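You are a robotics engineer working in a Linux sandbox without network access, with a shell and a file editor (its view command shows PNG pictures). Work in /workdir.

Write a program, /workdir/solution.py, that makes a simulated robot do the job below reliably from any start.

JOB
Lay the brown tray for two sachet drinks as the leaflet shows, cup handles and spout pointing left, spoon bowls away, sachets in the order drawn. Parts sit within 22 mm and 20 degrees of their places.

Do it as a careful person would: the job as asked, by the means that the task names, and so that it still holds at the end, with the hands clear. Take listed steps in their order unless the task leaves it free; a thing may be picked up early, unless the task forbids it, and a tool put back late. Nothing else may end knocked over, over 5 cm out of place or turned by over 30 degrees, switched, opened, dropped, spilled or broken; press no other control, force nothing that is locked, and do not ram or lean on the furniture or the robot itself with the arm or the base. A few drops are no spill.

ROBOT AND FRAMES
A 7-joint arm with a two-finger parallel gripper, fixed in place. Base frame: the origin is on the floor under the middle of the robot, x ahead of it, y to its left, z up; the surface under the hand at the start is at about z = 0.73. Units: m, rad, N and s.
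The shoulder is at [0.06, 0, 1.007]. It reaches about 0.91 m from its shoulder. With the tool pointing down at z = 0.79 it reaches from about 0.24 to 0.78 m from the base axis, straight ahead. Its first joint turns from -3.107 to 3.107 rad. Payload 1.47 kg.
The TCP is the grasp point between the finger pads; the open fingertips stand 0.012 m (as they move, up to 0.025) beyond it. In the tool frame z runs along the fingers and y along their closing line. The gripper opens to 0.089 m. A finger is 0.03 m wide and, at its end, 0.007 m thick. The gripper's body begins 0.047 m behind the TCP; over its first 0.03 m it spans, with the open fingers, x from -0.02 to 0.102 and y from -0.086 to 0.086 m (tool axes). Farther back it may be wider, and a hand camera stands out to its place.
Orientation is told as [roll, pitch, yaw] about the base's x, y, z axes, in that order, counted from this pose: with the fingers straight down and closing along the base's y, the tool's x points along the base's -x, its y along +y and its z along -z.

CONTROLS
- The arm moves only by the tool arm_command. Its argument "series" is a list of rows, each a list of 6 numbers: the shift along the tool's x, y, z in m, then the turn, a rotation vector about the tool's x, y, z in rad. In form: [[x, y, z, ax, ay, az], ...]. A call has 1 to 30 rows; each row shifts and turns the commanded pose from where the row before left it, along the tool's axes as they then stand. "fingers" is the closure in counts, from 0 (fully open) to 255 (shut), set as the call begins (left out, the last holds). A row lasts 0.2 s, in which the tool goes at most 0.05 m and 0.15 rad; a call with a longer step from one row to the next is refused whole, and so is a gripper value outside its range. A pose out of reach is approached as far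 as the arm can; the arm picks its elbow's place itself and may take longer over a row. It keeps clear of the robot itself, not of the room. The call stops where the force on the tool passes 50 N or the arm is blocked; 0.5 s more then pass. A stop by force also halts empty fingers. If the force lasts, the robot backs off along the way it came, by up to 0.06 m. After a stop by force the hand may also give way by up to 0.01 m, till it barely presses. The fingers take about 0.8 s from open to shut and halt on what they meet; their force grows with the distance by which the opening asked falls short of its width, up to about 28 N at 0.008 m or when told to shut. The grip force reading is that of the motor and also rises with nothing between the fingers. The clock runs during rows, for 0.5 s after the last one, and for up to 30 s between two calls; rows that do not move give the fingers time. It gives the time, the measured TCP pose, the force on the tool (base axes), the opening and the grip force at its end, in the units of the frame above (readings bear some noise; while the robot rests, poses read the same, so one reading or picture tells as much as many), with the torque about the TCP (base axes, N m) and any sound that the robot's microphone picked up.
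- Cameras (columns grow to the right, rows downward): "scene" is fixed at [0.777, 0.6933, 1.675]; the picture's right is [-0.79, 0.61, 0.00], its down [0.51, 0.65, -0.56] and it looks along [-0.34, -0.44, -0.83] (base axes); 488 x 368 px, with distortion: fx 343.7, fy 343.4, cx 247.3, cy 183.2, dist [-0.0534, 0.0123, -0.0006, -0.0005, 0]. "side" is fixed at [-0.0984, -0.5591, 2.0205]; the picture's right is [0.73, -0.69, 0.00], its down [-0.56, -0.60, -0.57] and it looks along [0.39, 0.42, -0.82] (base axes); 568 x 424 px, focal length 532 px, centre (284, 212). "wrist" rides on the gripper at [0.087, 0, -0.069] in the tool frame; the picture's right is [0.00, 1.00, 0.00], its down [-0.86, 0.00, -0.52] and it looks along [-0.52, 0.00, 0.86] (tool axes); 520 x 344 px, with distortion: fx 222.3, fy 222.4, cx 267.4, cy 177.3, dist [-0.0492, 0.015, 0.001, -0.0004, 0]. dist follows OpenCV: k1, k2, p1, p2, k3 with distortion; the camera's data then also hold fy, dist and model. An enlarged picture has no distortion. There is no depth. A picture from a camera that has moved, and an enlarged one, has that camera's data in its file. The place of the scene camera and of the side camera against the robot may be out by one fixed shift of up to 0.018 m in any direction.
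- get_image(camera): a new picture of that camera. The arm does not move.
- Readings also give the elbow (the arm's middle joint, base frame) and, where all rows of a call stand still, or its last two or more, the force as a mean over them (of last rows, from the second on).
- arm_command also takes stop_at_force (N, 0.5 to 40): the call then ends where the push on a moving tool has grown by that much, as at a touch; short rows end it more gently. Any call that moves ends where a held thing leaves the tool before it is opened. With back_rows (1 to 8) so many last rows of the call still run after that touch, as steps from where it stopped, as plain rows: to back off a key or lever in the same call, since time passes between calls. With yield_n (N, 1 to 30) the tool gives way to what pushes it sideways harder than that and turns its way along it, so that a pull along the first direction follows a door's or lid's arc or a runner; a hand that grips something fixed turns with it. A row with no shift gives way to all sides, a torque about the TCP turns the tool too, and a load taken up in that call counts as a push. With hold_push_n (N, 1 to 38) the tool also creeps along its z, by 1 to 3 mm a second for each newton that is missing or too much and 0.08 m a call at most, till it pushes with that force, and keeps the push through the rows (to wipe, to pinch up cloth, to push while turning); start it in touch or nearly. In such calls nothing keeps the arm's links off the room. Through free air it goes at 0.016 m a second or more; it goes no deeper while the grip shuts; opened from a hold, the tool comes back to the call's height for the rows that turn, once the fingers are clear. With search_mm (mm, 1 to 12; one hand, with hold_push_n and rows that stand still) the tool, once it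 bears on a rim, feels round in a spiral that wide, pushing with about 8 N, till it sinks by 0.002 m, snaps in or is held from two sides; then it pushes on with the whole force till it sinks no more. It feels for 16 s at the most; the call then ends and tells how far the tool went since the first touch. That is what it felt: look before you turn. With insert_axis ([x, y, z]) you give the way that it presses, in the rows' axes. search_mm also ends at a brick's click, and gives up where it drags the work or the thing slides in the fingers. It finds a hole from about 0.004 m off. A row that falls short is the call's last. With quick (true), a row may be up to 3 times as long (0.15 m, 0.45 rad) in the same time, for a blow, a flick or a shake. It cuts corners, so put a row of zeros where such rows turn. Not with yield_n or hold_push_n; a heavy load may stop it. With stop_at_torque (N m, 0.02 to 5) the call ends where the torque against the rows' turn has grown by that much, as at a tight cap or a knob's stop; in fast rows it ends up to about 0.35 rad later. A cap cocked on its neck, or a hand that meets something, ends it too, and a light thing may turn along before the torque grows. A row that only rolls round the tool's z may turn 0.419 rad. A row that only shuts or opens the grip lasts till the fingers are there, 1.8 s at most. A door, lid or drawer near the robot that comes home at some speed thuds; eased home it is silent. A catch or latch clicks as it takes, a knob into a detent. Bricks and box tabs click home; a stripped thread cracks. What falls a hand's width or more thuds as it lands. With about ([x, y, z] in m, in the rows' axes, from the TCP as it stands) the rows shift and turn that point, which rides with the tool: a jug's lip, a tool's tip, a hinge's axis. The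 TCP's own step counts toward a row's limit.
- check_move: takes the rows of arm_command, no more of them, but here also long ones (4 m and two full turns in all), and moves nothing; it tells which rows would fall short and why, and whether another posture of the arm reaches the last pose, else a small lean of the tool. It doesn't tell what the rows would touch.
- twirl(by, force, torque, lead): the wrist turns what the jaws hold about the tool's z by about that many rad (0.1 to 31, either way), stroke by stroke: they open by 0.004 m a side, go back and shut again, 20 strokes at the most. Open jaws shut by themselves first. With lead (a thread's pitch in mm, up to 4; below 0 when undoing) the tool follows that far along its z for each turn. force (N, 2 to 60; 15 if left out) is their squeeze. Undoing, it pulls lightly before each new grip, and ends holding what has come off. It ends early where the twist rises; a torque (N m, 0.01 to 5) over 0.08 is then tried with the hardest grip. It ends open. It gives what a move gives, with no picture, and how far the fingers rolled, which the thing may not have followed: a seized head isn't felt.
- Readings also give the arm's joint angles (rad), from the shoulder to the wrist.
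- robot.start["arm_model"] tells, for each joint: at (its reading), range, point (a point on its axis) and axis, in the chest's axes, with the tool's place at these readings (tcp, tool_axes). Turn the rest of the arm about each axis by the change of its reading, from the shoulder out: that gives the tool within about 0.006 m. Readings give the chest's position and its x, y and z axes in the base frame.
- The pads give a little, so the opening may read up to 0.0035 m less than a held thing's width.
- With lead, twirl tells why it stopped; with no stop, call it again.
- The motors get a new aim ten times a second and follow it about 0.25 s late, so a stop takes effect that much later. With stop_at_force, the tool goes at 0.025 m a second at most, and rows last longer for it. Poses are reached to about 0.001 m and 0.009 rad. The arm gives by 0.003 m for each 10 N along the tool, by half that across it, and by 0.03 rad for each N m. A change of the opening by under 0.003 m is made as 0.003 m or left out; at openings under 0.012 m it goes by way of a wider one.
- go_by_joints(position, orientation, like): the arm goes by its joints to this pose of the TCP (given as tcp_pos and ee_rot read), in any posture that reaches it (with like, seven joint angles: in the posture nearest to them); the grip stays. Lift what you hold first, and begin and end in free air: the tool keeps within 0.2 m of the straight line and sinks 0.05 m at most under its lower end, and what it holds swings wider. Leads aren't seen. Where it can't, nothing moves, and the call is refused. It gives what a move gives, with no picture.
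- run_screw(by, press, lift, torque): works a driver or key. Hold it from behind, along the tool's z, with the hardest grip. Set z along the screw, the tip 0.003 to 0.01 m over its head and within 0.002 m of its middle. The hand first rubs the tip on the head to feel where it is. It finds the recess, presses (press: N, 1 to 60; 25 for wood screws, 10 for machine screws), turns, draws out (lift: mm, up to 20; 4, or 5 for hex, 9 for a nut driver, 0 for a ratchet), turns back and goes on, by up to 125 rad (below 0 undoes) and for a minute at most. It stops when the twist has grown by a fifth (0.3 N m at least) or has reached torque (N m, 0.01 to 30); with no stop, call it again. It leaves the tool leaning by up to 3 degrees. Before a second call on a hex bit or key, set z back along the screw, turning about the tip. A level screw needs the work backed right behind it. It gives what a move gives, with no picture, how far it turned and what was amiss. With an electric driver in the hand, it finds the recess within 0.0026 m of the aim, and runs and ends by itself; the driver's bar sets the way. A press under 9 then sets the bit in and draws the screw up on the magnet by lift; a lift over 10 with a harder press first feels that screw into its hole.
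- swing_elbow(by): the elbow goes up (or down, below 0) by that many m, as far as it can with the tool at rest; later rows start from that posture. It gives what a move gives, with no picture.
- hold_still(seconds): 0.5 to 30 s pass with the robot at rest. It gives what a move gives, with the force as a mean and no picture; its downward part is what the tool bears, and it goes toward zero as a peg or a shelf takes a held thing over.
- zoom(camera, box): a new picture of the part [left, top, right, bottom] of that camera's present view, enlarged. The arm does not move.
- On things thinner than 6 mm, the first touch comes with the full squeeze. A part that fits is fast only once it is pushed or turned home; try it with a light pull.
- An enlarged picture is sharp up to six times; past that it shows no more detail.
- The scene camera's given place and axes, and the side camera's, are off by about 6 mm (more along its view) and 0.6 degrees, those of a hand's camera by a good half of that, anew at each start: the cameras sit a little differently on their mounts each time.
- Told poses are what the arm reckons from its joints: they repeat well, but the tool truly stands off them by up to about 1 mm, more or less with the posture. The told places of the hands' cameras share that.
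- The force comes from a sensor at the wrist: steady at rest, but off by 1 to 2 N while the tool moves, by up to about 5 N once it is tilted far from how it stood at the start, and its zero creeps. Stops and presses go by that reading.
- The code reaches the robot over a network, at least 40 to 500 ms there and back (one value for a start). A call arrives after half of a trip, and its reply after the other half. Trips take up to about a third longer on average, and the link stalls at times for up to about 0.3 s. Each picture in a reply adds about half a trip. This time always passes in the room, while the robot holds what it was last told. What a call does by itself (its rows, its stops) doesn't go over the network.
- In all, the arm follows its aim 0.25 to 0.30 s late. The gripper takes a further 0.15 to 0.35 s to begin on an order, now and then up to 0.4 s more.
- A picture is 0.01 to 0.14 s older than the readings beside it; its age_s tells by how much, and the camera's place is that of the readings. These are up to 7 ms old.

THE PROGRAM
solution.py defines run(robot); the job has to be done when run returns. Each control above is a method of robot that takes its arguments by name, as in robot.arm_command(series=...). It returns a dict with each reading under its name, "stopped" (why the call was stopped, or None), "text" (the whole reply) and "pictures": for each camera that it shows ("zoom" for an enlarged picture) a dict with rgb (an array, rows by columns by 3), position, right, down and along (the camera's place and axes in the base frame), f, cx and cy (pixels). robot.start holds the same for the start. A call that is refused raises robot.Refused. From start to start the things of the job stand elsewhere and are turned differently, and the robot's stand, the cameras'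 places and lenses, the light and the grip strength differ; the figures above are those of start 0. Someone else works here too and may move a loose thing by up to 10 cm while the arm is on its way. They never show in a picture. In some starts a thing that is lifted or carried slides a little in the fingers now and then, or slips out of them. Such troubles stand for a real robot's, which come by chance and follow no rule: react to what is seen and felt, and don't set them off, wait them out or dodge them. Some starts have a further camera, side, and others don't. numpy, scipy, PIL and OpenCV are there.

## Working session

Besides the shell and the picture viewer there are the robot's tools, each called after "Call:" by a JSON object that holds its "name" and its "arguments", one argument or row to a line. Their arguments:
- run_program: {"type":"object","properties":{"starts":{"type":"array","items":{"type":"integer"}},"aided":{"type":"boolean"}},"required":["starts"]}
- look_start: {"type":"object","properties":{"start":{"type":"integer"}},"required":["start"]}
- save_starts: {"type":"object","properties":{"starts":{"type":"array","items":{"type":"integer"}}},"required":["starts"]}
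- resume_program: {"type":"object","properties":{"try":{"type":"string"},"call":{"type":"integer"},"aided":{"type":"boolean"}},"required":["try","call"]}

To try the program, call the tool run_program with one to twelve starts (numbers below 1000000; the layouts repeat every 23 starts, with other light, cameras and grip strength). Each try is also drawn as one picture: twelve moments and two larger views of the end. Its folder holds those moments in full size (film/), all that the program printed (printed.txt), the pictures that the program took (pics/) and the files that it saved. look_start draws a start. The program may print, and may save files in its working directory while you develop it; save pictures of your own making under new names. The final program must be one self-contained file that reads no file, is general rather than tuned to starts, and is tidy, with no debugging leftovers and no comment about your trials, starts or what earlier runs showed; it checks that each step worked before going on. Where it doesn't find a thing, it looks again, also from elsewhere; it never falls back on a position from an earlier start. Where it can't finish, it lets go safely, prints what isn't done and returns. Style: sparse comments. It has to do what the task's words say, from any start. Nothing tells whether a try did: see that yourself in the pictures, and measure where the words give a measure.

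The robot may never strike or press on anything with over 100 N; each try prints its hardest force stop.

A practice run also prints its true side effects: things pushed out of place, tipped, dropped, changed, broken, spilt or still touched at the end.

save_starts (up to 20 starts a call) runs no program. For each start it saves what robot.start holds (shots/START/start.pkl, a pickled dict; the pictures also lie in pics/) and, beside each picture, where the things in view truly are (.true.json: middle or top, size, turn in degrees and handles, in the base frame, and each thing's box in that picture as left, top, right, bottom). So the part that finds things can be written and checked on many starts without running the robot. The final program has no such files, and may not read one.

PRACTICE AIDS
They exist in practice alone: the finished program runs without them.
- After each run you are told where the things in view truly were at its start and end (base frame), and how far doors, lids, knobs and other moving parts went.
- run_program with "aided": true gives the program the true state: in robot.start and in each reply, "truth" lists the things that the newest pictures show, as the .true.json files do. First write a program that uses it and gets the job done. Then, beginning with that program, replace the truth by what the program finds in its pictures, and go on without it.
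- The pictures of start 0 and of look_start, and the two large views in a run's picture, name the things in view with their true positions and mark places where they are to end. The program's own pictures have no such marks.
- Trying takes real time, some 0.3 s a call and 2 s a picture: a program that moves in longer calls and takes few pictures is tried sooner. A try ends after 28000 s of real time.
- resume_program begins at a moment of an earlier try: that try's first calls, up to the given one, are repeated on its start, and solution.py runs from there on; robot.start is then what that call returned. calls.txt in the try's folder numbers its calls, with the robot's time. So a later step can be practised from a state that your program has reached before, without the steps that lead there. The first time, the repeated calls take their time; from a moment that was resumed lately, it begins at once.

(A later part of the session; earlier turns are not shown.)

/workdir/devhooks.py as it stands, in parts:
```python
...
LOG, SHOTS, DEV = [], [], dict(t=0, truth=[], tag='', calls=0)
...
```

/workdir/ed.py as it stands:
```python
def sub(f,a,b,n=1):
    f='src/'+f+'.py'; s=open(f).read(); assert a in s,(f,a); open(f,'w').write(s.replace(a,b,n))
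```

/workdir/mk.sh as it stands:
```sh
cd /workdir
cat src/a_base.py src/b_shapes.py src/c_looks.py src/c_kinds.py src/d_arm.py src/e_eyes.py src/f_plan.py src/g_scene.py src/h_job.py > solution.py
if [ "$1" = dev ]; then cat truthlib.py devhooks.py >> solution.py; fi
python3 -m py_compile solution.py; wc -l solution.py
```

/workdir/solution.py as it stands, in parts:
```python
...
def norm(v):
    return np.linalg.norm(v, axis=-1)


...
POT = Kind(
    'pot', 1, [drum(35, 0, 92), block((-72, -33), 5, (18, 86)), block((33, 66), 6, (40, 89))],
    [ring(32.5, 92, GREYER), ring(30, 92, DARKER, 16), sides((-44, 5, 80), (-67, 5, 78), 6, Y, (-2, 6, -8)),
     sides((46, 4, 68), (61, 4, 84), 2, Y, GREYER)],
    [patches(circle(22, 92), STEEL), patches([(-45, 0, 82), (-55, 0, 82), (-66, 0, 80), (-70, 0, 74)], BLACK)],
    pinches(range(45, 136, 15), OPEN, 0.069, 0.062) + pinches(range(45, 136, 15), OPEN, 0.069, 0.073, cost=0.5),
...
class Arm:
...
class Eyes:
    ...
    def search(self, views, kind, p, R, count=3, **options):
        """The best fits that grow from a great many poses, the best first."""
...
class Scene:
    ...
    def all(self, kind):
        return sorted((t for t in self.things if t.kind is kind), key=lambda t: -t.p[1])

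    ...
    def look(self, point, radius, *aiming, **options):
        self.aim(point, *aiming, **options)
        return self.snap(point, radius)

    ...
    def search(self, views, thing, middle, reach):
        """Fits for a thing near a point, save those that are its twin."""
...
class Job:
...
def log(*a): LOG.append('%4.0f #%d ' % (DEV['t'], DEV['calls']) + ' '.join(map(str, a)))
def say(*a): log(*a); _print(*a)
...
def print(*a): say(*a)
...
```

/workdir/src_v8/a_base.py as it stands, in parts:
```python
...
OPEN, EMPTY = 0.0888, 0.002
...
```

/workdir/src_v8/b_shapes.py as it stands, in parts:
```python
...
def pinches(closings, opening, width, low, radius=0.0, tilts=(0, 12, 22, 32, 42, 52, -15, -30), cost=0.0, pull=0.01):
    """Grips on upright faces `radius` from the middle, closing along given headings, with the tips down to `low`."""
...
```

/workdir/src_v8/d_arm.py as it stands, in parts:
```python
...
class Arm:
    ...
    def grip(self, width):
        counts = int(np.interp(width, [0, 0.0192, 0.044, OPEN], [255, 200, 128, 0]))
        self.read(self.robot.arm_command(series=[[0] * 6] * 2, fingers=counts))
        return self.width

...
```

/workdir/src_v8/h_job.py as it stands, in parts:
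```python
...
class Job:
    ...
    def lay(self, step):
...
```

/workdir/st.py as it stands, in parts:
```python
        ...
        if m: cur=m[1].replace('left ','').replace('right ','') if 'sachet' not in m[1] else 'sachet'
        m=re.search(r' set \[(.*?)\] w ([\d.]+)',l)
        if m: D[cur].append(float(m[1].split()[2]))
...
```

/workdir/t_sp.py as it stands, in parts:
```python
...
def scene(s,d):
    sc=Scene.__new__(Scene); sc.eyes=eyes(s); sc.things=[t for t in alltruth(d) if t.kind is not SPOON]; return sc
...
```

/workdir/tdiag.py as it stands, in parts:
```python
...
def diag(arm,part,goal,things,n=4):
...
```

```bash
cd /workdir && for r in 060_start818 060_start821 060_start816; do grep -B5 -A4 "it slipped" runs/$r/log.txt | cut -c1-170; echo; done; sed -n 258,270p runs/060_start821/calls.txt; ls runs/060_start821/pics | sed -n 1,5p
```

```text
 465 #252   fit[93] tray 0.60 at [470.3  41.1 730. ] moved [ 0.  -1.4  0. ] yaw -0 tilt 0  cpu 0.2
 471 #256   fit[95] pot 0.53 at [695.8 390.6 730. ] moved [ 0.2 -0.1  0. ] yaw 78 tilt 0  cpu 0.4
 471 #256    plan[5] tilt 12 open 89 cost 0.2 skew 0.0 h 0.86 cpu 0.2
 483 #261    shut 70.5
 485 #262       stopped stopped in row 4: the held thing left the tool; the commanded pose is now the measured one w 11.6
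 493 #266 pot: it slipped in the fingers
 493 #266 LAY pot
 497 #270   fit[98] tray 0.57 at [470.3  41.1 730. ] moved [ 0.  -1.4  0. ] yaw -0 tilt 0  cpu 0.2
 502 #274   fit[100] pot 0.53 at [693.9 389.9 730. ] moved [-1.5 -1.   0. ] yaw 71 tilt 0  cpu 16.2
 502 #274    plan[6] tilt 12 open 89 cost 0.2 skew 0.0 h 0.86 cpu 0.2

 455 #254   fit[93] tray 0.58 at [419.3 -60.6 730. ] moved [-0.5 -0.6  0. ] yaw 0 tilt 0  cpu 0.2
 460 #258   fit[95] pot 0.51 at [739.5 258.4 730. ] moved [-0.1  0.2  0. ] yaw -42 tilt 0  cpu 0.4
 460 #258    plan[5] tilt 12 open 89 cost 0.2 skew 0.0 h 0.86 cpu 0.3
 471 #263    shut 69.9
 475 #265       stopped stopped in row 7: the held thing left the tool; the commanded pose is now the measured one w 0.0
 479 #267 pot: it slipped in the fingers
 479 #267 LAY pot
 483 #271   fit[98] tray 0.53 at [418.3 -61.6 730. ] moved [-1.5 -1.5  0. ] yaw 1 tilt 0  cpu 0.3
 488 #275   fit[100] pot 0.19 at [781.5  -6.4 812.5] moved [ 118.2 -144.4   82.5] yaw -175 tilt 87  cpu 15.5
 507 #279   fit[102] pot 0.21 at [841.4  74.  735.6] moved [ 59.9  80.4 -76.8] yaw 173 tilt 81  cpu 14.8

 359 #200   fit[79] tray 0.60 at [470.1 -58.3 730. ] moved [-0.6  0.8  0. ] yaw 0 tilt 0  cpu 0.2
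 363 #204   fit[81] saucer 0.85 at [ 338.1 -412.4  730. ] moved [0.1 0.3 0. ] yaw 0 tilt 0  cpu 0.2
 363 #204    plan[3] tilt 50 open 16 cost 0.0 skew 0.0 h 0.88 cpu 1.1
 377 #210    shut 7.9
 380 #211       stopped stopped in row 10: the held thing left the tool; the commanded pose is now the measured on w 0.0
 383 #213 right saucer: it slipped in the fingers
 383 #213 LAY right saucer
 388 #217   fit[84] tray 0.75 at [469.8 -60.4 730. ] moved [-0.9 -1.4  0. ] yaw 0 tilt 0  cpu 0.2
 392 #221   fit[86] saucer 0.70 at [ 320.4 -428.6  730. ] moved [-17.6 -16.9   0. ] yaw 0 tilt 0  cpu 3.8
 392 #221    plan[4] tilt 50 open 16 cost 0.0 skew 0.0 h 0.88 cpu 0.8

258 460.3 s zoom
259 463.4 s arm_command
260 465.1 s go_by_joints
261 468.8 s arm_command
262 468.9 s zoom
263 471.4 s arm_command
264 472.9 s arm_command
265 475.4 s arm_command
266 477.5 s arm_command
267 479.0 s arm_command
268 481.2 s go_by_joints
269 481.4 s zoom
270 483.4 s go_by_joints
000_scene.json
000_scene.png
000_side.json
000_side.png
000_wrist.json
```

```bash
cd /workdir && cat >> mkr.py <<'E'
if os.environ.get('EXTRA'): open('solution.py','a').write(open(os.environ['EXTRA']).read())
E
cat > x_stop.py <<'E'

def finish(self):
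    pot = self.scene.all(POT)[0]
    self.scene.look(pot.p, 0.25, 0.4)
Job.finish = finish
_read = Arm.read
def read(self, reply):
    r = _read(self, reply)
    if 'wrist_force' in reply: say('    t %.1f' % reply['t'], self.p * 1e3, 'w %.1f' % (self.width * 1e3), 'F', np.array(reply['wrist_force']), reply.get('stopped'), reply.get('sound'))
    return r
Arm.read = read
E
EXTRA=x_stop.py python3 mkr.py 060_start821 95 5
```

```text
1380 solution.py
```

Call:
{"name": "resume_program", "arguments": {
  "try": "060_start821",
  "call": 263
}}

```text
start 821: the program ran to its end; ended at 481 s after 7 calls; force stops 0; side effects: none; picture: runs/061_start821/film.png
truly, at the start (base frame, m): serving tray middle [0.42, -0.06, 0.74], turned -90.0 degrees; saucer middle [0.341, 0.273, 0.739], turned -90.0 degrees; cup middle [0.563, 0.241, 0.76], turned 4.0 degrees; spoon middle [0.516, 0.374, 0.809], turned -177.0 degrees; saucer middle [0.306, -0.39, 0.739], turned -95.0 degrees; cup middle [0.479, -0.364, 0.76], turned 25.0 degrees; spoon middle [0.525, 0.393, 0.809], turned 120.0 degrees; sachet rack middle [0.516, -0.511, 0.746], turned 11.0 degrees; orange sachet middle [0.646, -0.375, 0.775], turned -90.0 degrees; lemon sachet middle [0.582, -0.375, 0.775], turned -90.0 degrees; berry sachet middle [0.614, -0.375, 0.775], turned -90.0 degrees; hot water pot middle [0.737, 0.263, 0.776], turned 137.0 degrees; pot lid middle [0.303, 0.479, 0.743], turned 90.0 degrees; sugar bowl middle [0.661, -0.534, 0.757], turned -109.0 degrees; sugar lid middle [0.382, -0.553, 0.743], turned 54.0 degrees; spoon pot middle [0.534, 0.378, 0.78], turned -111.0 degrees
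truly, at the end (base frame, m): serving tray middle [0.42, -0.06, 0.74], turned -90.0 degrees; saucer middle [0.357, 0.076, 0.744], turned 165.0 degrees; cup middle [0.563, 0.241, 0.76], turned 4.0 degrees; spoon middle [0.378, -0.238, 0.742], turned 0.0 degrees; saucer middle [0.356, -0.129, 0.744], turned -6.0 degrees; cup middle [0.479, -0.364, 0.76], turned 25.0 degrees; spoon middle [0.377, -0.025, 0.742], turned 0.0 degrees; sachet rack middle [0.516, -0.511, 0.746], turned 11.0 degrees; orange sachet middle [0.646, -0.375, 0.775], turned -90.0 degrees; lemon sachet middle [0.582, -0.375, 0.775], turned -90.0 degrees; berry sachet middle [0.614, -0.375, 0.775], turned -90.0 degrees; hot water pot middle [0.729, 0.16, 0.788], turned 160.0 degrees; pot lid middle [0.303, 0.479, 0.743], turned 90.0 degrees; sugar bowl middle [0.514, -0.231, 0.762], turned -109.0 degrees; sugar lid middle [0.382, -0.553, 0.743], turned 54.0 degrees; leaflet middle [0.748, -0.106, 0.863], turned -97.0 degrees
truly, parts that move: light switch rocker turns from -7 (shut) to 7 (open) degrees: 7 at the start, 7 to 7 on the way, 7 at the end
    t 471.4 [738.7 258.7 814.4] w 69.9 F [-0.2 -0.3  3.2] None None
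    t 473.4 [739.  258.1 862. ] w 69.9 F [-0.4  0.2 -1.8] None None
    t 475.8 [664.4 142.6 864.1] w 0.0 F [0.1 0.1 0.7] stopped in row 7: the held thing left the tool; the commanded pose is now the measured one None
    t 477.9 [664.6 142.6 864.4] w 88.8 F [ 0.5 -0.1  0.7] None None
    t 479.4 [664.4 142.5 913.9] w 88.8 F [ 0.  -0.1 -0.1] None None
resumed: it slipped in the fingers
    t 480.8 [ 602.9  108.7 1044.4] w 88.8 F [0.4 0.1 0. ] None None
The tray is laid.
t 481 calls 6 pics 1 cpu 1 real 4
```

View /workdir/runs/061_start821/film.png

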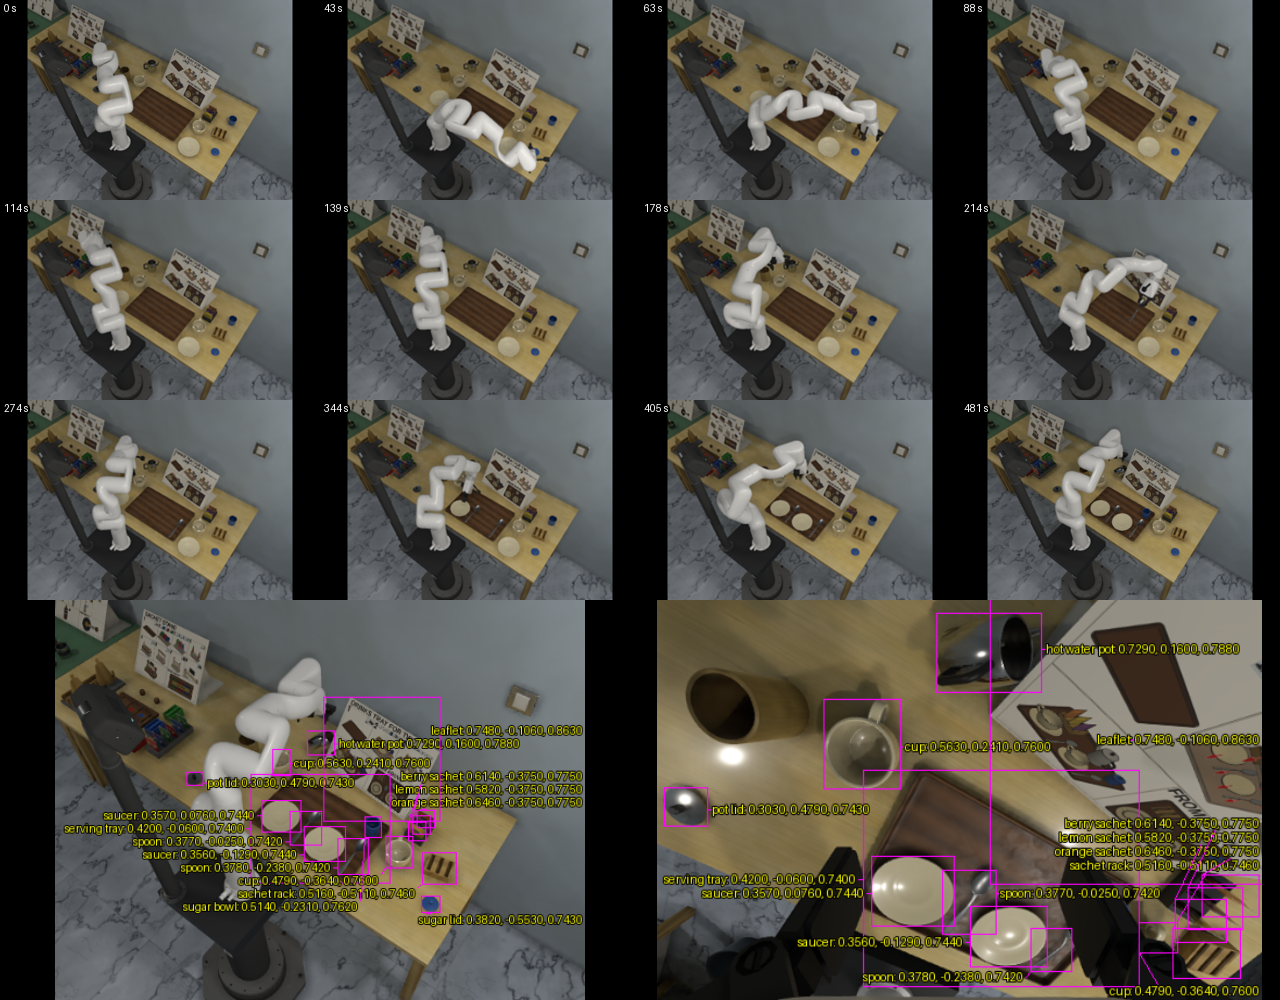

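```bash
cd /workdir && cat > x_slow.py <<'E'
import numpy as np
from scipy.spatial.transform import Rotation
STEP, LIFT, GOAL = 0.012, 0.047, (0.508, -0.105)
def run(robot):
    r = robot.start
    def go(d, step):
        nonlocal r
        R = Rotation.from_euler('xyz', r['ee_rot']).as_matrix() @ np.diag([-1., 1, -1]); d = np.array(d); n = int(np.linalg.norm(d) / step) + 1
        rows = [[*(d @ R / n), 0, 0, 0]] * n
        for i in range(0, n, 30):
            r = robot.arm_command(series=rows[i:i + 30]); print(r['t'], r['tcp_pos'], r['width'], r['wrist_force'], r['stopped'])
            if r['stopped']: return False
        return True
    if go([0, 0, LIFT], 0.015): go([*(np.array(GOAL) - r['tcp_pos'][:2]), 0], STEP)
    r = robot.arm_command(series=[[0] * 6] * 2, fingers=0); go([0, 0, 0.08], 0.015); robot.hold_still(seconds=5)
E
cp x_slow.py solution.py; sed -n 245,275p runs/054_start807/calls.txt | tr '\n' ';'; cat runs/054_start807/printed.txt | head -3
```

```text
245 414.9 s go_by_joints;246 414.9 s zoom;247 416.5 s go_by_joints;248 416.6 s zoom;249 418.8 s go_by_joints;250 418.9 s zoom;251 420.5 s go_by_joints;252 420.6 s zoom;253 422.9 s go_by_joints;254 423.0 s zoom;255 425.3 s go_by_joints;256 425.4 s zoom;257 428.1 s arm_command;258 429.6 s go_by_joints;259 433.4 s arm_command;260 433.4 s zoom;261 435.7 s arm_command;262 437.1 s arm_command;263 439.6 s arm_command;264 442.1 s arm_command;265 443.5 s arm_command;266 445.4 s go_by_joints;267 445.5 s zoom;268 447.1 s go_by_joints;269 447.2 s zoom;270 449.2 s go_by_joints;271 449.3 s zoom;272 450.8 s go_by_joints;273 450.9 s zoom;274 457.5 s go_by_joints;275 457.5 s zoom;pot: it slipped in the fingers
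pot: the pot is nowhere to be seen
pot: the pot is nowhere to be seen
```

Call:
{"name": "resume_program", "arguments": {
  "try": "060_start821",
  "call": 263
}}

```text
start 821: the program ran to its end; ended at 491 s after 6 calls; force stops 0; side effects: none; picture: runs/062_start821/film.png
truly, at the start (base frame, m): serving tray middle [0.42, -0.06, 0.74], turned -90.0 degrees; saucer middle [0.341, 0.273, 0.739], turned -90.0 degrees; cup middle [0.563, 0.241, 0.76], turned 4.0 degrees; spoon middle [0.516, 0.374, 0.809], turned -177.0 degrees; saucer middle [0.306, -0.39, 0.739], turned -95.0 degrees; cup middle [0.479, -0.364, 0.76], turned 25.0 degrees; spoon middle [0.525, 0.393, 0.809], turned 120.0 degrees; sachet rack middle [0.516, -0.511, 0.746], turned 11.0 degrees; orange sachet middle [0.646, -0.375, 0.775], turned -90.0 degrees; lemon sachet middle [0.582, -0.375, 0.775], turned -90.0 degrees; berry sachet middle [0.614, -0.375, 0.775], turned -90.0 degrees; hot water pot middle [0.737, 0.263, 0.776], turned 137.0 degrees; pot lid middle [0.303, 0.479, 0.743], turned 90.0 degrees; sugar bowl middle [0.661, -0.534, 0.757], turned -109.0 degrees; sugar lid middle [0.382, -0.553, 0.743], turned 54.0 degrees; spoon pot middle [0.534, 0.378, 0.78], turned -111.0 degrees
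truly, at the end (base frame, m): serving tray middle [0.42, -0.06, 0.74], turned -90.0 degrees; saucer middle [0.357, 0.076, 0.744], turned 165.0 degrees; cup middle [0.563, 0.241, 0.76], turned 4.0 degrees; spoon middle [0.378, -0.238, 0.742], turned 0.0 degrees; saucer middle [0.356, -0.129, 0.744], turned -6.0 degrees; cup middle [0.479, -0.364, 0.76], turned 25.0 degrees; spoon middle [0.377, -0.025, 0.742], turned 0.0 degrees; sachet rack middle [0.516, -0.511, 0.746], turned 11.0 degrees; orange sachet middle [0.646, -0.375, 0.775], turned -90.0 degrees; lemon sachet middle [0.582, -0.375, 0.775], turned -90.0 degrees; berry sachet middle [0.614, -0.375, 0.775], turned -90.0 degrees; hot water pot middle [0.508, -0.108, 0.781], turned 142.0 degrees; pot lid middle [0.303, 0.479, 0.743], turned 90.0 degrees; sugar bowl middle [0.514, -0.231, 0.762], turned -109.0 degrees; sugar lid middle [0.382, -0.553, 0.743], turned 54.0 degrees; leaflet middle [0.749, -0.106, 0.863], turned -97.0 degrees
472.9 [0.7383, 0.2589, 0.8605] 0.0699 [0.3, -0.1, -1.4] None
479.6 [0.5475, -0.0437, 0.862] 0.0699 [-0.2, 0.2, -1.2] None
481.5 [0.5086, -0.1042, 0.8626] 0.0699 [-0.1, 0.0, -1.6] None
485.2 [0.5097, -0.1043, 0.9423] 0.0888 [-0.3, 0.1, 0.4] None
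```

```bash
cd /workdir && cat > x_slow.py <<'E'
import numpy as np
from scipy.spatial.transform import Rotation
STEP, LIFT, GOAL = 0.012, 0.047, (0.508, -0.105)
def run(robot):
    r = robot.start
    def go(d, step, **k):
        nonlocal r
        R = Rotation.from_euler('xyz', r['ee_rot']).as_matrix() @ np.diag([-1., 1, -1]); d = np.array(d); n = int(np.linalg.norm(d) / step) + 1
        rows = [[*(d @ R / n), 0, 0, 0]] * n
        for i in range(0, n, 30):
            r = robot.arm_command(series=rows[i:i + 30], **k); print(r['t'], r['tcp_pos'], r['width'], r['wrist_force'], r['stopped'])
            if r['stopped']: return False
        return True
    if go([0, 0, LIFT], 0.015) and go([*(np.array(GOAL) - r['tcp_pos'][:2]), 0], STEP): go([0, 0, -0.05], 0.004, stop_at_force=7)
    r = robot.arm_command(series=[[0] * 6] * 2, fingers=0); go([0, 0, 0.08], 0.015); robot.hold_still(seconds=5)
E
sed 's/STEP, LIFT, GOAL = 0.012, 0.047, (0.508, -0.105)/STEP, LIFT, GOAL = 0.012, 0.047, (0.508, 0.045)/' x_slow.py > solution.py
```

```text
(no output)
```

Call:
{"name": "resume_program", "arguments": {
  "try": "054_start807",
  "call": 261
}}

```text
start 807: the program ran to its end; ended at 449 s after 5 calls; force stops 0; side effects: none; picture: runs/063_start807/film.png
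truly, at the start (base frame, m): serving tray middle [0.42, 0.09, 0.74], turned -90.0 degrees; saucer middle [0.301, 0.438, 0.739], turned -87.0 degrees; cup middle [0.508, 0.396, 0.76], turned 2.0 degrees; spoon middle [0.455, 0.515, 0.809], turned -156.0 degrees; saucer middle [0.281, -0.259, 0.739], turned -90.0 degrees; cup middle [0.466, -0.239, 0.76], turned 20.0 degrees; spoon middle [0.457, 0.536, 0.809], turned 142.0 degrees; sachet rack middle [0.441, -0.397, 0.746], turned 147.0 degrees; orange sachet middle [0.646, -0.225, 0.775], turned -90.0 degrees; lemon sachet middle [0.582, -0.225, 0.775], turned -90.0 degrees; berry sachet middle [0.614, -0.225, 0.775], turned -90.0 degrees; hot water pot middle [0.646, 0.481, 0.776], turned -88.0 degrees; pot lid middle [0.401, 0.649, 0.743], turned 45.0 degrees; sugar bowl middle [0.559, -0.397, 0.757], turned -178.0 degrees; sugar lid middle [0.301, -0.396, 0.743], turned -174.0 degrees; spoon pot middle [0.47, 0.525, 0.78], turned -90.0 degrees
truly, at the end (base frame, m): serving tray middle [0.42, 0.09, 0.74], turned -90.0 degrees; saucer middle [0.356, 0.229, 0.744], turned 155.0 degrees; cup middle [0.508, 0.396, 0.76], turned 2.0 degrees; spoon middle [0.378, -0.082, 0.742], turned -1.0 degrees; saucer middle [0.359, 0.024, 0.744], turned 28.0 degrees; cup middle [0.466, -0.239, 0.76], turned 20.0 degrees; spoon middle [0.375, 0.128, 0.742], turned 0.0 degrees; sachet rack middle [0.441, -0.397, 0.746], turned 147.0 degrees; orange sachet middle [0.646, -0.225, 0.775], turned -90.0 degrees; lemon sachet middle [0.582, -0.225, 0.775], turned -90.0 degrees; berry sachet middle [0.614, -0.225, 0.775], turned -90.0 degrees; hot water pot middle [0.711, 0.377, 0.765], turned -68.0 degrees; pot lid middle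 [0.401, 0.649, 0.743], turned 45.0 degrees; sugar bowl middle [0.515, -0.083, 0.762], turned -148.0 degrees; sugar lid middle [0.301, -0.396, 0.743], turned -174.0 degrees; spoon pot middle [0.469, 0.531, 0.78], turned -83.0 degrees
truly, parts that move: light switch rocker turns from -7 (shut) to 7 (open) degrees: 7 at the start, 7 to 7 on the way, 7 at the end
437.1 [0.6443, 0.4843, 0.8585] 0.0703 [1.1, 0.0, -1.8] None
440.0 [0.604, 0.356, 0.8584] 0.054 [0.8, -0.2, 0.7] stopped in row 12: the held thing left the tool; the commanded pose is now the measured one
443.9 [0.6041, 0.3566, 0.9385] 0.0888 [1.0, -0.1, 0.6] None
```

```bash
cd /workdir && cat > x_deep.py <<'E'

POT.grips = pinches(range(45, 136, 15), OPEN, 0.069, LOW)
def finish(self):
    step = next(s for s in self.steps if s.name == 'pot'); DEV['tag'] = 'pot'
    try: self.lay(step)
    except Trouble as e: say('trouble', e)
    self.robot.hold_still(seconds=5)
    self.scene.look(step.part.p, 0.25, 0.4)
Job.finish = finish
_read = Arm.read
def read(self, reply):
    r = _read(self, reply)
    if 'wrist_force' in reply and self.width < 0.08 or reply.get('stopped'): say('    t %.1f' % reply['t'], self.p * 1e3, 'w %.1f' % (self.width * 1e3), 'F', np.array(reply['wrist_force']), (reply.get('stopped') or '')[:50], reply.get('sound'))
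    return r
Arm.read = read
E
(echo "LOW = 0.044"; cat x_deep.py) > x_tmp.py; EXTRA=x_tmp.py python3 mkr.py 060_start821 95
```

```text
1380 solution.py
```

Call:
{"name": "resume_program", "arguments": {
  "try": "060_start821",
  "call": 258
}}

```text
start 821: the program ran to its end; ended at 501 s after 23 calls; force stops 0; side effects: none; picture: runs/064_start821/film.png
truly, at the start (base frame, m): serving tray middle [0.42, -0.06, 0.74], turned -90.0 degrees; saucer middle [0.341, 0.273, 0.739], turned -90.0 degrees; cup middle [0.563, 0.241, 0.76], turned 4.0 degrees; spoon middle [0.516, 0.374, 0.809], turned -177.0 degrees; saucer middle [0.306, -0.39, 0.739], turned -95.0 degrees; cup middle [0.479, -0.364, 0.76], turned 25.0 degrees; spoon middle [0.525, 0.393, 0.809], turned 120.0 degrees; sachet rack middle [0.516, -0.511, 0.746], turned 11.0 degrees; orange sachet middle [0.646, -0.375, 0.775], turned -90.0 degrees; lemon sachet middle [0.582, -0.375, 0.775], turned -90.0 degrees; berry sachet middle [0.614, -0.375, 0.775], turned -90.0 degrees; hot water pot middle [0.737, 0.263, 0.776], turned 137.0 degrees; pot lid middle [0.303, 0.479, 0.743], turned 90.0 degrees; sugar bowl middle [0.661, -0.534, 0.757], turned -109.0 degrees; sugar lid middle [0.382, -0.553, 0.743], turned 54.0 degrees; spoon pot middle [0.534, 0.378, 0.78], turned -111.0 degrees
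truly, at the end (base frame, m): serving tray middle [0.42, -0.06, 0.74], turned -90.0 degrees; saucer middle [0.357, 0.076, 0.744], turned 165.0 degrees; cup middle [0.563, 0.241, 0.76], turned 4.0 degrees; spoon middle [0.378, -0.238, 0.742], turned 0.0 degrees; saucer middle [0.356, -0.129, 0.744], turned -6.0 degrees; cup middle [0.479, -0.364, 0.76], turned 25.0 degrees; spoon middle [0.377, -0.025, 0.742], turned 0.0 degrees; sachet rack middle [0.516, -0.511, 0.746], turned 11.0 degrees; orange sachet middle [0.646, -0.375, 0.775], turned -90.0 degrees; lemon sachet middle [0.582, -0.375, 0.775], turned -90.0 degrees; berry sachet middle [0.614, -0.375, 0.775], turned -90.0 degrees; hot water pot middle [0.684, 0.197, 0.776], turned -180.0 degrees; pot lid middle [0.303, 0.479, 0.743], turned 90.0 degrees; sugar bowl middle [0.514, -0.231, 0.762], turned -109.0 degrees; sugar lid middle [0.382, -0.553, 0.743], turned 54.0 degrees; leaflet middle [0.749, -0.106, 0.863], turned -97.0 degrees
truly, parts that move: light switch rocker turns from -7 (shut) to 7 (open) degrees: 7 at the start, 7 to 7 on the way, 7 at the end
    t 460.3 [ 702.6  153.2 1014.2] w 70.4 F [ 0.6 -0.3  0.9]  None
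    t 463.8 [ 358.8  -94.8 1211.5] w 70.4 F [0.1 0.  0.2]  None
    t 465.9 [ 358.3   43.9 1201.1] w 70.4 F [-0.2  0.1  1. ]  None
    t 469.4 [ 672.9  228.1 1033.1] w 70.4 F [ 0.  -0.3  0.3]  None
    t 472.0 [ 702.9  155.7 1012.8] w 70.4 F [ 0.8 -0.4  0.5]  None
    t 483.0 [739.9 258.3 796.3] w 73.1 F [ 0.5 -0.1  0.5]  None
    t 484.5 [738.1 258.3 845. ] w 73.1 F [ 0.1  0.5 -2.2]  None
    t 486.8 [665.4 142.1 844.4] w 22.8 F [-0.5 -0.1  0.2] stopped in row 7: the held thing left the tool; th None
    t 489.1 [666.  142.5 805.4] w 0.0 F [ 0.1 -0.1  0.4]  None
trouble it slipped in the fingers
The tray is laid.
t 501 calls 22 pics 6 cpu 2 real 13
```

```bash
cd /workdir && cat > x_deep.py <<'E'

POT.grips = pinches(range(45, 136, 15), OPEN, 0.069, LOW)
def finish(self):
    step = next(s for s in self.steps if s.name == 'pot'); DEV['tag'] = 'pot'
    try: self.lay(step)
    except Trouble as e: say('trouble', e)
    self.robot.hold_still(seconds=5)
    self.scene.look(step.part.p, 0.25, 0.4)
Job.finish = finish
_read = Arm.read
def read(self, reply):
    r = _read(self, reply)
    if 'wrist_force' in reply and self.width < 0.08 and self.p[2] < 0.9 or reply.get('stopped'): say('    t %.1f' % reply['t'], self.p * 1e3, 'w %.1f' % (self.width * 1e3), (reply.get('stopped') or '')[:40])
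    return r
Arm.read = read
_move = Arm.move
def move(self, points, axes=None, step=None, **k): return _move(self, points, axes, step or STEP, **k)
Arm.move = move
E
python3 - <<'E'
from ed import sub
sub('h_job', "        hanging = arm.width > EMPTY\n", "        hanging = arm.grip(0) > EMPTY\n")
E
cat > mkx.sh <<'E'
(echo "LOW, STEP = $3, $4"; cat x_deep.py) > x_tmp.py; EXTRA=x_tmp.py python3 mkr.py $1 $2
E
grep -A3 "LAY pot$" runs/060_start807/log.txt | cut -c1-120; sh mkx.sh 060_start807 95 0.051 0.035
```

```text
 416 #248 LAY pot
 420 #252   fit[93] tray 0.46 at [417.8  90.2 730. ] moved [-0.9 -3.5  0. ] yaw 1 tilt 0  cpu 0.2
 424 #256   fit[95] pot 0.59 at [644.  486.1 730. ] moved [-0.6  1.5  0. ] yaw 92 tilt 0  cpu 0.3
 424 #256    plan[5] tilt 12 open 89 cost 0.2 skew 0.0 h 0.86 cpu 0.2
1380 solution.py
```

Call:
{"name": "resume_program", "arguments": {
  "try": "054_start807",
  "call": 256
}}

```text
start 807: the program ran to its end; ended at 462 s after 22 calls; force stops 0; side effects: none; picture: runs/065_start807/film.png
truly, at the start (base frame, m): serving tray middle [0.42, 0.09, 0.74], turned -90.0 degrees; saucer middle [0.301, 0.438, 0.739], turned -87.0 degrees; cup middle [0.508, 0.396, 0.76], turned 2.0 degrees; spoon middle [0.455, 0.515, 0.809], turned -156.0 degrees; saucer middle [0.281, -0.259, 0.739], turned -90.0 degrees; cup middle [0.466, -0.239, 0.76], turned 20.0 degrees; spoon middle [0.457, 0.536, 0.809], turned 142.0 degrees; sachet rack middle [0.441, -0.397, 0.746], turned 147.0 degrees; orange sachet middle [0.646, -0.225, 0.775], turned -90.0 degrees; lemon sachet middle [0.582, -0.225, 0.775], turned -90.0 degrees; berry sachet middle [0.614, -0.225, 0.775], turned -90.0 degrees; hot water pot middle [0.646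, 0.481, 0.776], turned -88.0 degrees; pot lid middle [0.401, 0.649, 0.743], turned 45.0 degrees; sugar bowl middle [0.559, -0.397, 0.757], turned -178.0 degrees; sugar lid middle [0.301, -0.396, 0.743], turned -174.0 degrees; spoon pot middle [0.47, 0.525, 0.78], turned -90.0 degrees
truly, at the end (base frame, m): serving tray middle [0.42, 0.09, 0.74], turned -90.0 degrees; saucer middle [0.356, 0.229, 0.744], turned 155.0 degrees; cup middle [0.506, 0.396, 0.76], turned 3.0 degrees; spoon middle [0.378, -0.082, 0.742], turned -1.0 degrees; saucer middle [0.359, 0.024, 0.744], turned 28.0 degrees; cup middle [0.466, -0.239, 0.76], turned 20.0 degrees; spoon middle [0.375, 0.128, 0.742], turned 0.0 degrees; sachet rack middle [0.441, -0.397, 0.746], turned 147.0 degrees; orange sachet middle [0.646, -0.225, 0.775], turned -90.0 degrees; lemon sachet middle [0.582, -0.225, 0.775], turned -90.0 degrees; berry sachet middle [0.614, -0.225, 0.775], turned -90.0 degrees; hot water pot middle [0.607, 0.374, 0.776], turned -87.0 degrees; pot lid middle [0.401, 0.649, 0.743], turned 45.0 degrees; sugar bowl middle [0.515, -0.083, 0.762], turned -148.0 degrees; sugar lid middle [0.301, -0.396, 0.743], turned -174.0 degrees; leaflet middle [0.716, 0.08, 0.863], turned -99.0 degrees
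truly, parts that move: light switch rocker turns from -7 (shut) to 7 (open) degrees: 7 at the start, 7 to 7 on the way, 7 at the end
    t 446.6 [643.3 485.3 802.9] w 72.0 
    t 448.0 [643.6 485.5 850.8] w 72.0 
    t 450.2 [591.3 317.8 853.9] w 50.9 stopped in row 8: the held thing left th
    t 451.2 [591.5 317.4 854.2] w 0.0 
trouble it slipped in the fingers
The tray is laid.
t 462 calls 21 pics 6 cpu 2 real 13
```

```bash
cd /workdir && python3 - <<'E'
import glob,re,collections,numpy as np
Z=collections.defaultdict(list)
for f in sorted(glob.glob('runs/*/log.txt')):
    s=open(f.replace('log.txt','solution.py')).read()
    if re.search(r'^(POOL|ROUNDS|BLOB)',s,re.M) or f[5:8]<'027': continue
    cur=None
    for l in open(f):
        if ' LAY ' in l: cur=l.split('LAY ')[1].strip().replace('left ','').replace('right ','')
        m=re.search(r'   set \[(.*?)\]',l)
        if m: Z['sachet' if 'sachet' in cur else cur].append(float(m.group(1).split()[2]))
for k,v in Z.items(): print(k,len(v),'median %.1f'%np.median(v),'top',sorted(v)[-8:])
E
grep -h "barred" runs/0{2,3,4,5,6}*/printed.txt | sort | uniq -c
```

```text
spoon 172 median 0.3 top [1.0, 1.1, 1.1, 1.1, 1.1, 1.1, 2.4, 5.7]
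saucer 169 median 1.4 top [2.9, 3.0, 3.0, 3.0, 3.1, 3.2, 3.6, 7.2]
sugar bowl 84 median 0.3 top [1.1, 1.5, 1.6, 2.2, 3.7, 3.9, 4.7, 5.3]
pot 83 median 0.3 top [1.4, 1.9, 2.6, 3.1, 3.4, 6.0, 6.7, 10.1]
rack 84 median 0.2 top [3.3, 3.4, 3.8, 4.3, 6.3, 7.2, 9.3, 10.8]
cup 168 median 3.5 top [5.6, 5.7, 6.0, 6.2, 7.4, 7.6, 7.7, 8.0]
sugar lid 84 median 0.2 top [0.9, 0.9, 0.9, 1.0, 1.1, 1.1, 1.2, 4.0]
pot lid 83 median 0.3 top [1.0, 2.0, 3.3, 3.4, 4.2, 4.2, 6.5, 7.2]
sachet 252 median 0.4 top [5.9, 5.9, 6.2, 6.7, 6.7, 6.8, 9.8, 10.2]
     16 left cup: its way was barred
      2 left spoon: its way was barred
      7 lemon sachet: its way was barred
      6 pot: its way was barred
      1 right cup: its way was barred
```

```bash
cd /workdir && sh mkx.sh 060_start807 95 0.044 0.035; grep -h "shut" runs/056*/log.txt | awk '{print $4}' | tr '\n' ' '
```

```text
1380 solution.py
37.8 38.2 7.0 7.4 57.7 69.4 38.1 38.1 8.4 7.6 58.1 70.5 70.7 69.7 72.9 69.7 69.9 69.7 69.9 73.7 69.7 37.9 8.9 38.4 7.7 7.2 7.9 57.1 69.6 73.7 69.6 70.8 70.8 69.1 70.1 68.9 69.6 68.9 38.0 38.3 6.5 7.2 56.3 70.0 69.1 69.1 73.6 70.0 69.7 70.4 69.1 70.4 
```

Call:
{"name": "resume_program", "arguments": {
  "try": "054_start807",
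  "call": 256
}}

```text
start 807: the program ran to its end; ended at 469 s after 28 calls; force stops 0; side effects: none; picture: runs/066_start807/film.png
truly, at the start (base frame, m): serving tray middle [0.42, 0.09, 0.74], turned -90.0 degrees; saucer middle [0.301, 0.438, 0.739], turned -87.0 degrees; cup middle [0.508, 0.396, 0.76], turned 2.0 degrees; spoon middle [0.455, 0.515, 0.809], turned -156.0 degrees; saucer middle [0.281, -0.259, 0.739], turned -90.0 degrees; cup middle [0.466, -0.239, 0.76], turned 20.0 degrees; spoon middle [0.457, 0.536, 0.809], turned 142.0 degrees; sachet rack middle [0.441, -0.397, 0.746], turned 147.0 degrees; orange sachet middle [0.646, -0.225, 0.775], turned -90.0 degrees; lemon sachet middle [0.582, -0.225, 0.775], turned -90.0 degrees; berry sachet middle [0.614, -0.225, 0.775], turned -90.0 degrees; hot water pot middle [0.646, 0.481, 0.776], turned -88.0 degrees; pot lid middle [0.401, 0.649, 0.743], turned 45.0 degrees; sugar bowl middle [0.559, -0.397, 0.757], turned -178.0 degrees; sugar lid middle [0.301, -0.396, 0.743], turned -174.0 degrees; spoon pot middle [0.47, 0.525, 0.78], turned -90.0 degrees
truly, at the end (base frame, m): serving tray middle [0.42, 0.09, 0.74], turned -90.0 degrees; saucer middle [0.356, 0.229, 0.744], turned 155.0 degrees; cup middle [0.508, 0.396, 0.76], turned 2.0 degrees; spoon middle [0.378, -0.082, 0.742], turned -1.0 degrees; saucer middle [0.359, 0.024, 0.744], turned 28.0 degrees; cup middle [0.466, -0.239, 0.76], turned 20.0 degrees; spoon middle [0.375, 0.128, 0.742], turned 0.0 degrees; sachet rack middle [0.441, -0.397, 0.746], turned 147.0 degrees; orange sachet middle [0.646, -0.225, 0.775], turned -90.0 degrees; lemon sachet middle [0.582, -0.225, 0.775], turned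 -90.0 degrees; berry sachet middle [0.614, -0.225, 0.775], turned -90.0 degrees; hot water pot middle [0.508, 0.041, 0.781], turned -90.0 degrees; pot lid middle [0.401, 0.649, 0.743], turned 45.0 degrees; sugar bowl middle [0.515, -0.083, 0.762], turned -148.0 degrees; sugar lid middle [0.301, -0.396, 0.743], turned -174.0 degrees; leaflet middle [0.716, 0.08, 0.863], turned -99.0 degrees
    t 444.4 [643.9 484.5 795.1] w 73.7 
    t 445.9 [644.4 484.7 845.1] w 73.7 
    t 451.4 [508.2  43.8 844.6] w 73.7 
    t 453.4 [507.   43.8 812.3] w 73.7 
    t 454.8 [506.5  43.2 800.2] w 73.7 
The tray is laid.
t 469 calls 27 pics 8 cpu 2 real 20
```

```bash
cd /workdir && sh mkx.sh 060_start821 95 0.051 0.035
```

```text
1380 solution.py
```

Call:
{"name": "resume_program", "arguments": {
  "try": "060_start821",
  "call": 258
}}

```text
start 821: the program ran to its end; ended at 507 s after 28 calls; force stops 0; side effects: none; picture: runs/067_start821/film.png
truly, at the start (base frame, m): serving tray middle [0.42, -0.06, 0.74], turned -90.0 degrees; saucer middle [0.341, 0.273, 0.739], turned -90.0 degrees; cup middle [0.563, 0.241, 0.76], turned 4.0 degrees; spoon middle [0.516, 0.374, 0.809], turned -177.0 degrees; saucer middle [0.306, -0.39, 0.739], turned -95.0 degrees; cup middle [0.479, -0.364, 0.76], turned 25.0 degrees; spoon middle [0.525, 0.393, 0.809], turned 120.0 degrees; sachet rack middle [0.516, -0.511, 0.746], turned 11.0 degrees; orange sachet middle [0.646, -0.375, 0.775], turned -90.0 degrees; lemon sachet middle [0.582, -0.375, 0.775], turned -90.0 degrees; berry sachet middle [0.614, -0.375, 0.775], turned -90.0 degrees; hot water pot middle [0.737, 0.263, 0.776], turned 137.0 degrees; pot lid middle [0.303, 0.479, 0.743], turned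 90.0 degrees; sugar bowl middle [0.661, -0.534, 0.757], turned -109.0 degrees; sugar lid middle [0.382, -0.553, 0.743], turned 54.0 degrees; spoon pot middle [0.534, 0.378, 0.78], turned -111.0 degrees
truly, at the end (base frame, m): serving tray middle [0.42, -0.06, 0.74], turned -90.0 degrees; saucer middle [0.357, 0.076, 0.744], turned 165.0 degrees; cup middle [0.563, 0.241, 0.76], turned 4.0 degrees; spoon middle [0.378, -0.238, 0.742], turned 0.0 degrees; saucer middle [0.356, -0.129, 0.744], turned -6.0 degrees; cup middle [0.479, -0.364, 0.76], turned 25.0 degrees; spoon middle [0.377, -0.025, 0.742], turned 0.0 degrees; sachet rack middle [0.516, -0.511, 0.746], turned 11.0 degrees; orange sachet middle [0.646, -0.375, 0.775], turned -90.0 degrees; lemon sachet middle [0.582, -0.375, 0.775], turned -90.0 degrees; berry sachet middle [0.614, -0.375, 0.775], turned -90.0 degrees; hot water pot middle [0.509, -0.109, 0.781], turned -92.0 degrees; pot lid middle [0.303, 0.479, 0.743], turned 90.0 degrees; sugar bowl middle [0.514, -0.231, 0.762], turned -109.0 degrees; sugar lid middle [0.382, -0.553, 0.743], turned 54.0 degrees; leaflet middle [0.749, -0.106, 0.863], turned -97.0 degrees
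    t 481.1 [739.8 258.4 802.7] w 72.0 
    t 482.6 [738.5 258.  851.3] w 72.0 
    t 487.4 [ 506.7 -105.   852.4] w 72.0 
    t 489.5 [ 508.7 -105.7  819.5] w 72.0 
    t 491.2 [ 508.3 -105.3  808. ] w 72.0 
The tray is laid.
t 507 calls 27 pics 8 cpu 2 real 19
```

```bash
cd /workdir; ls; wc -l src/*.py; cat mk.sh; awk 'length > 130 {print FILENAME": "FNR": "length}' src/*.py
```

```text
__pycache__
cand_v5.py
colstat.py
core.py
data
dev_043.py
dev_048.py
devhooks.py
diag.py
diag2.py
diag3.py
drop_test.py
drops.py
dry.py
ed.py
ev_close.py
exp_head.py
exp_sachet.py
final_v7.py
gather.py
geo.py
geo2.py
good_v4.py
lg.sh
lib0.py
lib1.py
lidtest.py
mk.sh
mk_truth.sh
mkcases.py
mkd.sh
mkl.sh
mkr.py
mkt.sh
mkx.sh
mont.py
o1.txt
o2.txt
offplan.py
pdiag.py
pics
plan.py
potfit.py
potprof.py
potprof2.py
probe.py
rplan.py
runs
rv.py
sh.py
shots
showg.py
side.py
solution.py
src
src_v1
src_v2
src_v3
src_v4
src_v5
src_v6
src_v7
src_v8
st.py
start0
stats.py
stats.txt
t1.py
t2.py
t3.py
t_cal.py
t_sp.py
t_sv.py
t_sv2.py
t_tune.py
tback.py
tback2.py
tcase.py
tdiag.py
tlid.py
tlid2.py
tmove.py
tneg.py
topple.py
tplan.py
tpot.py
tpot2.py
tpot3.py
truthjob.py
truthlib.py
v_a.png
v_b.png
vt.py
vv.py
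x_deep.py
x_slow.py
x_stop.py
x_tmp.py
  117 src/a_base.py
  170 src/b_shapes.py
  171 src/c_kinds.py
   50 src/c_looks.py
  118 src/d_arm.py
  120 src/e_eyes.py
   92 src/f_plan.py
  223 src/g_scene.py
  220 src/h_job.py
 1281 total
cd /workdir
cat src/a_base.py src/b_shapes.py src/c_looks.py src/c_kinds.py src/d_arm.py src/e_eyes.py src/f_plan.py src/g_scene.py src/h_job.py > solution.py
if [ "$1" = dev ]; then cat truthlib.py devhooks.py >> solution.py; fi
python3 -m py_compile solution.py; wc -l solution.py
src/e_eyes.py: 45: 131
src/g_scene.py: 205: 133
```

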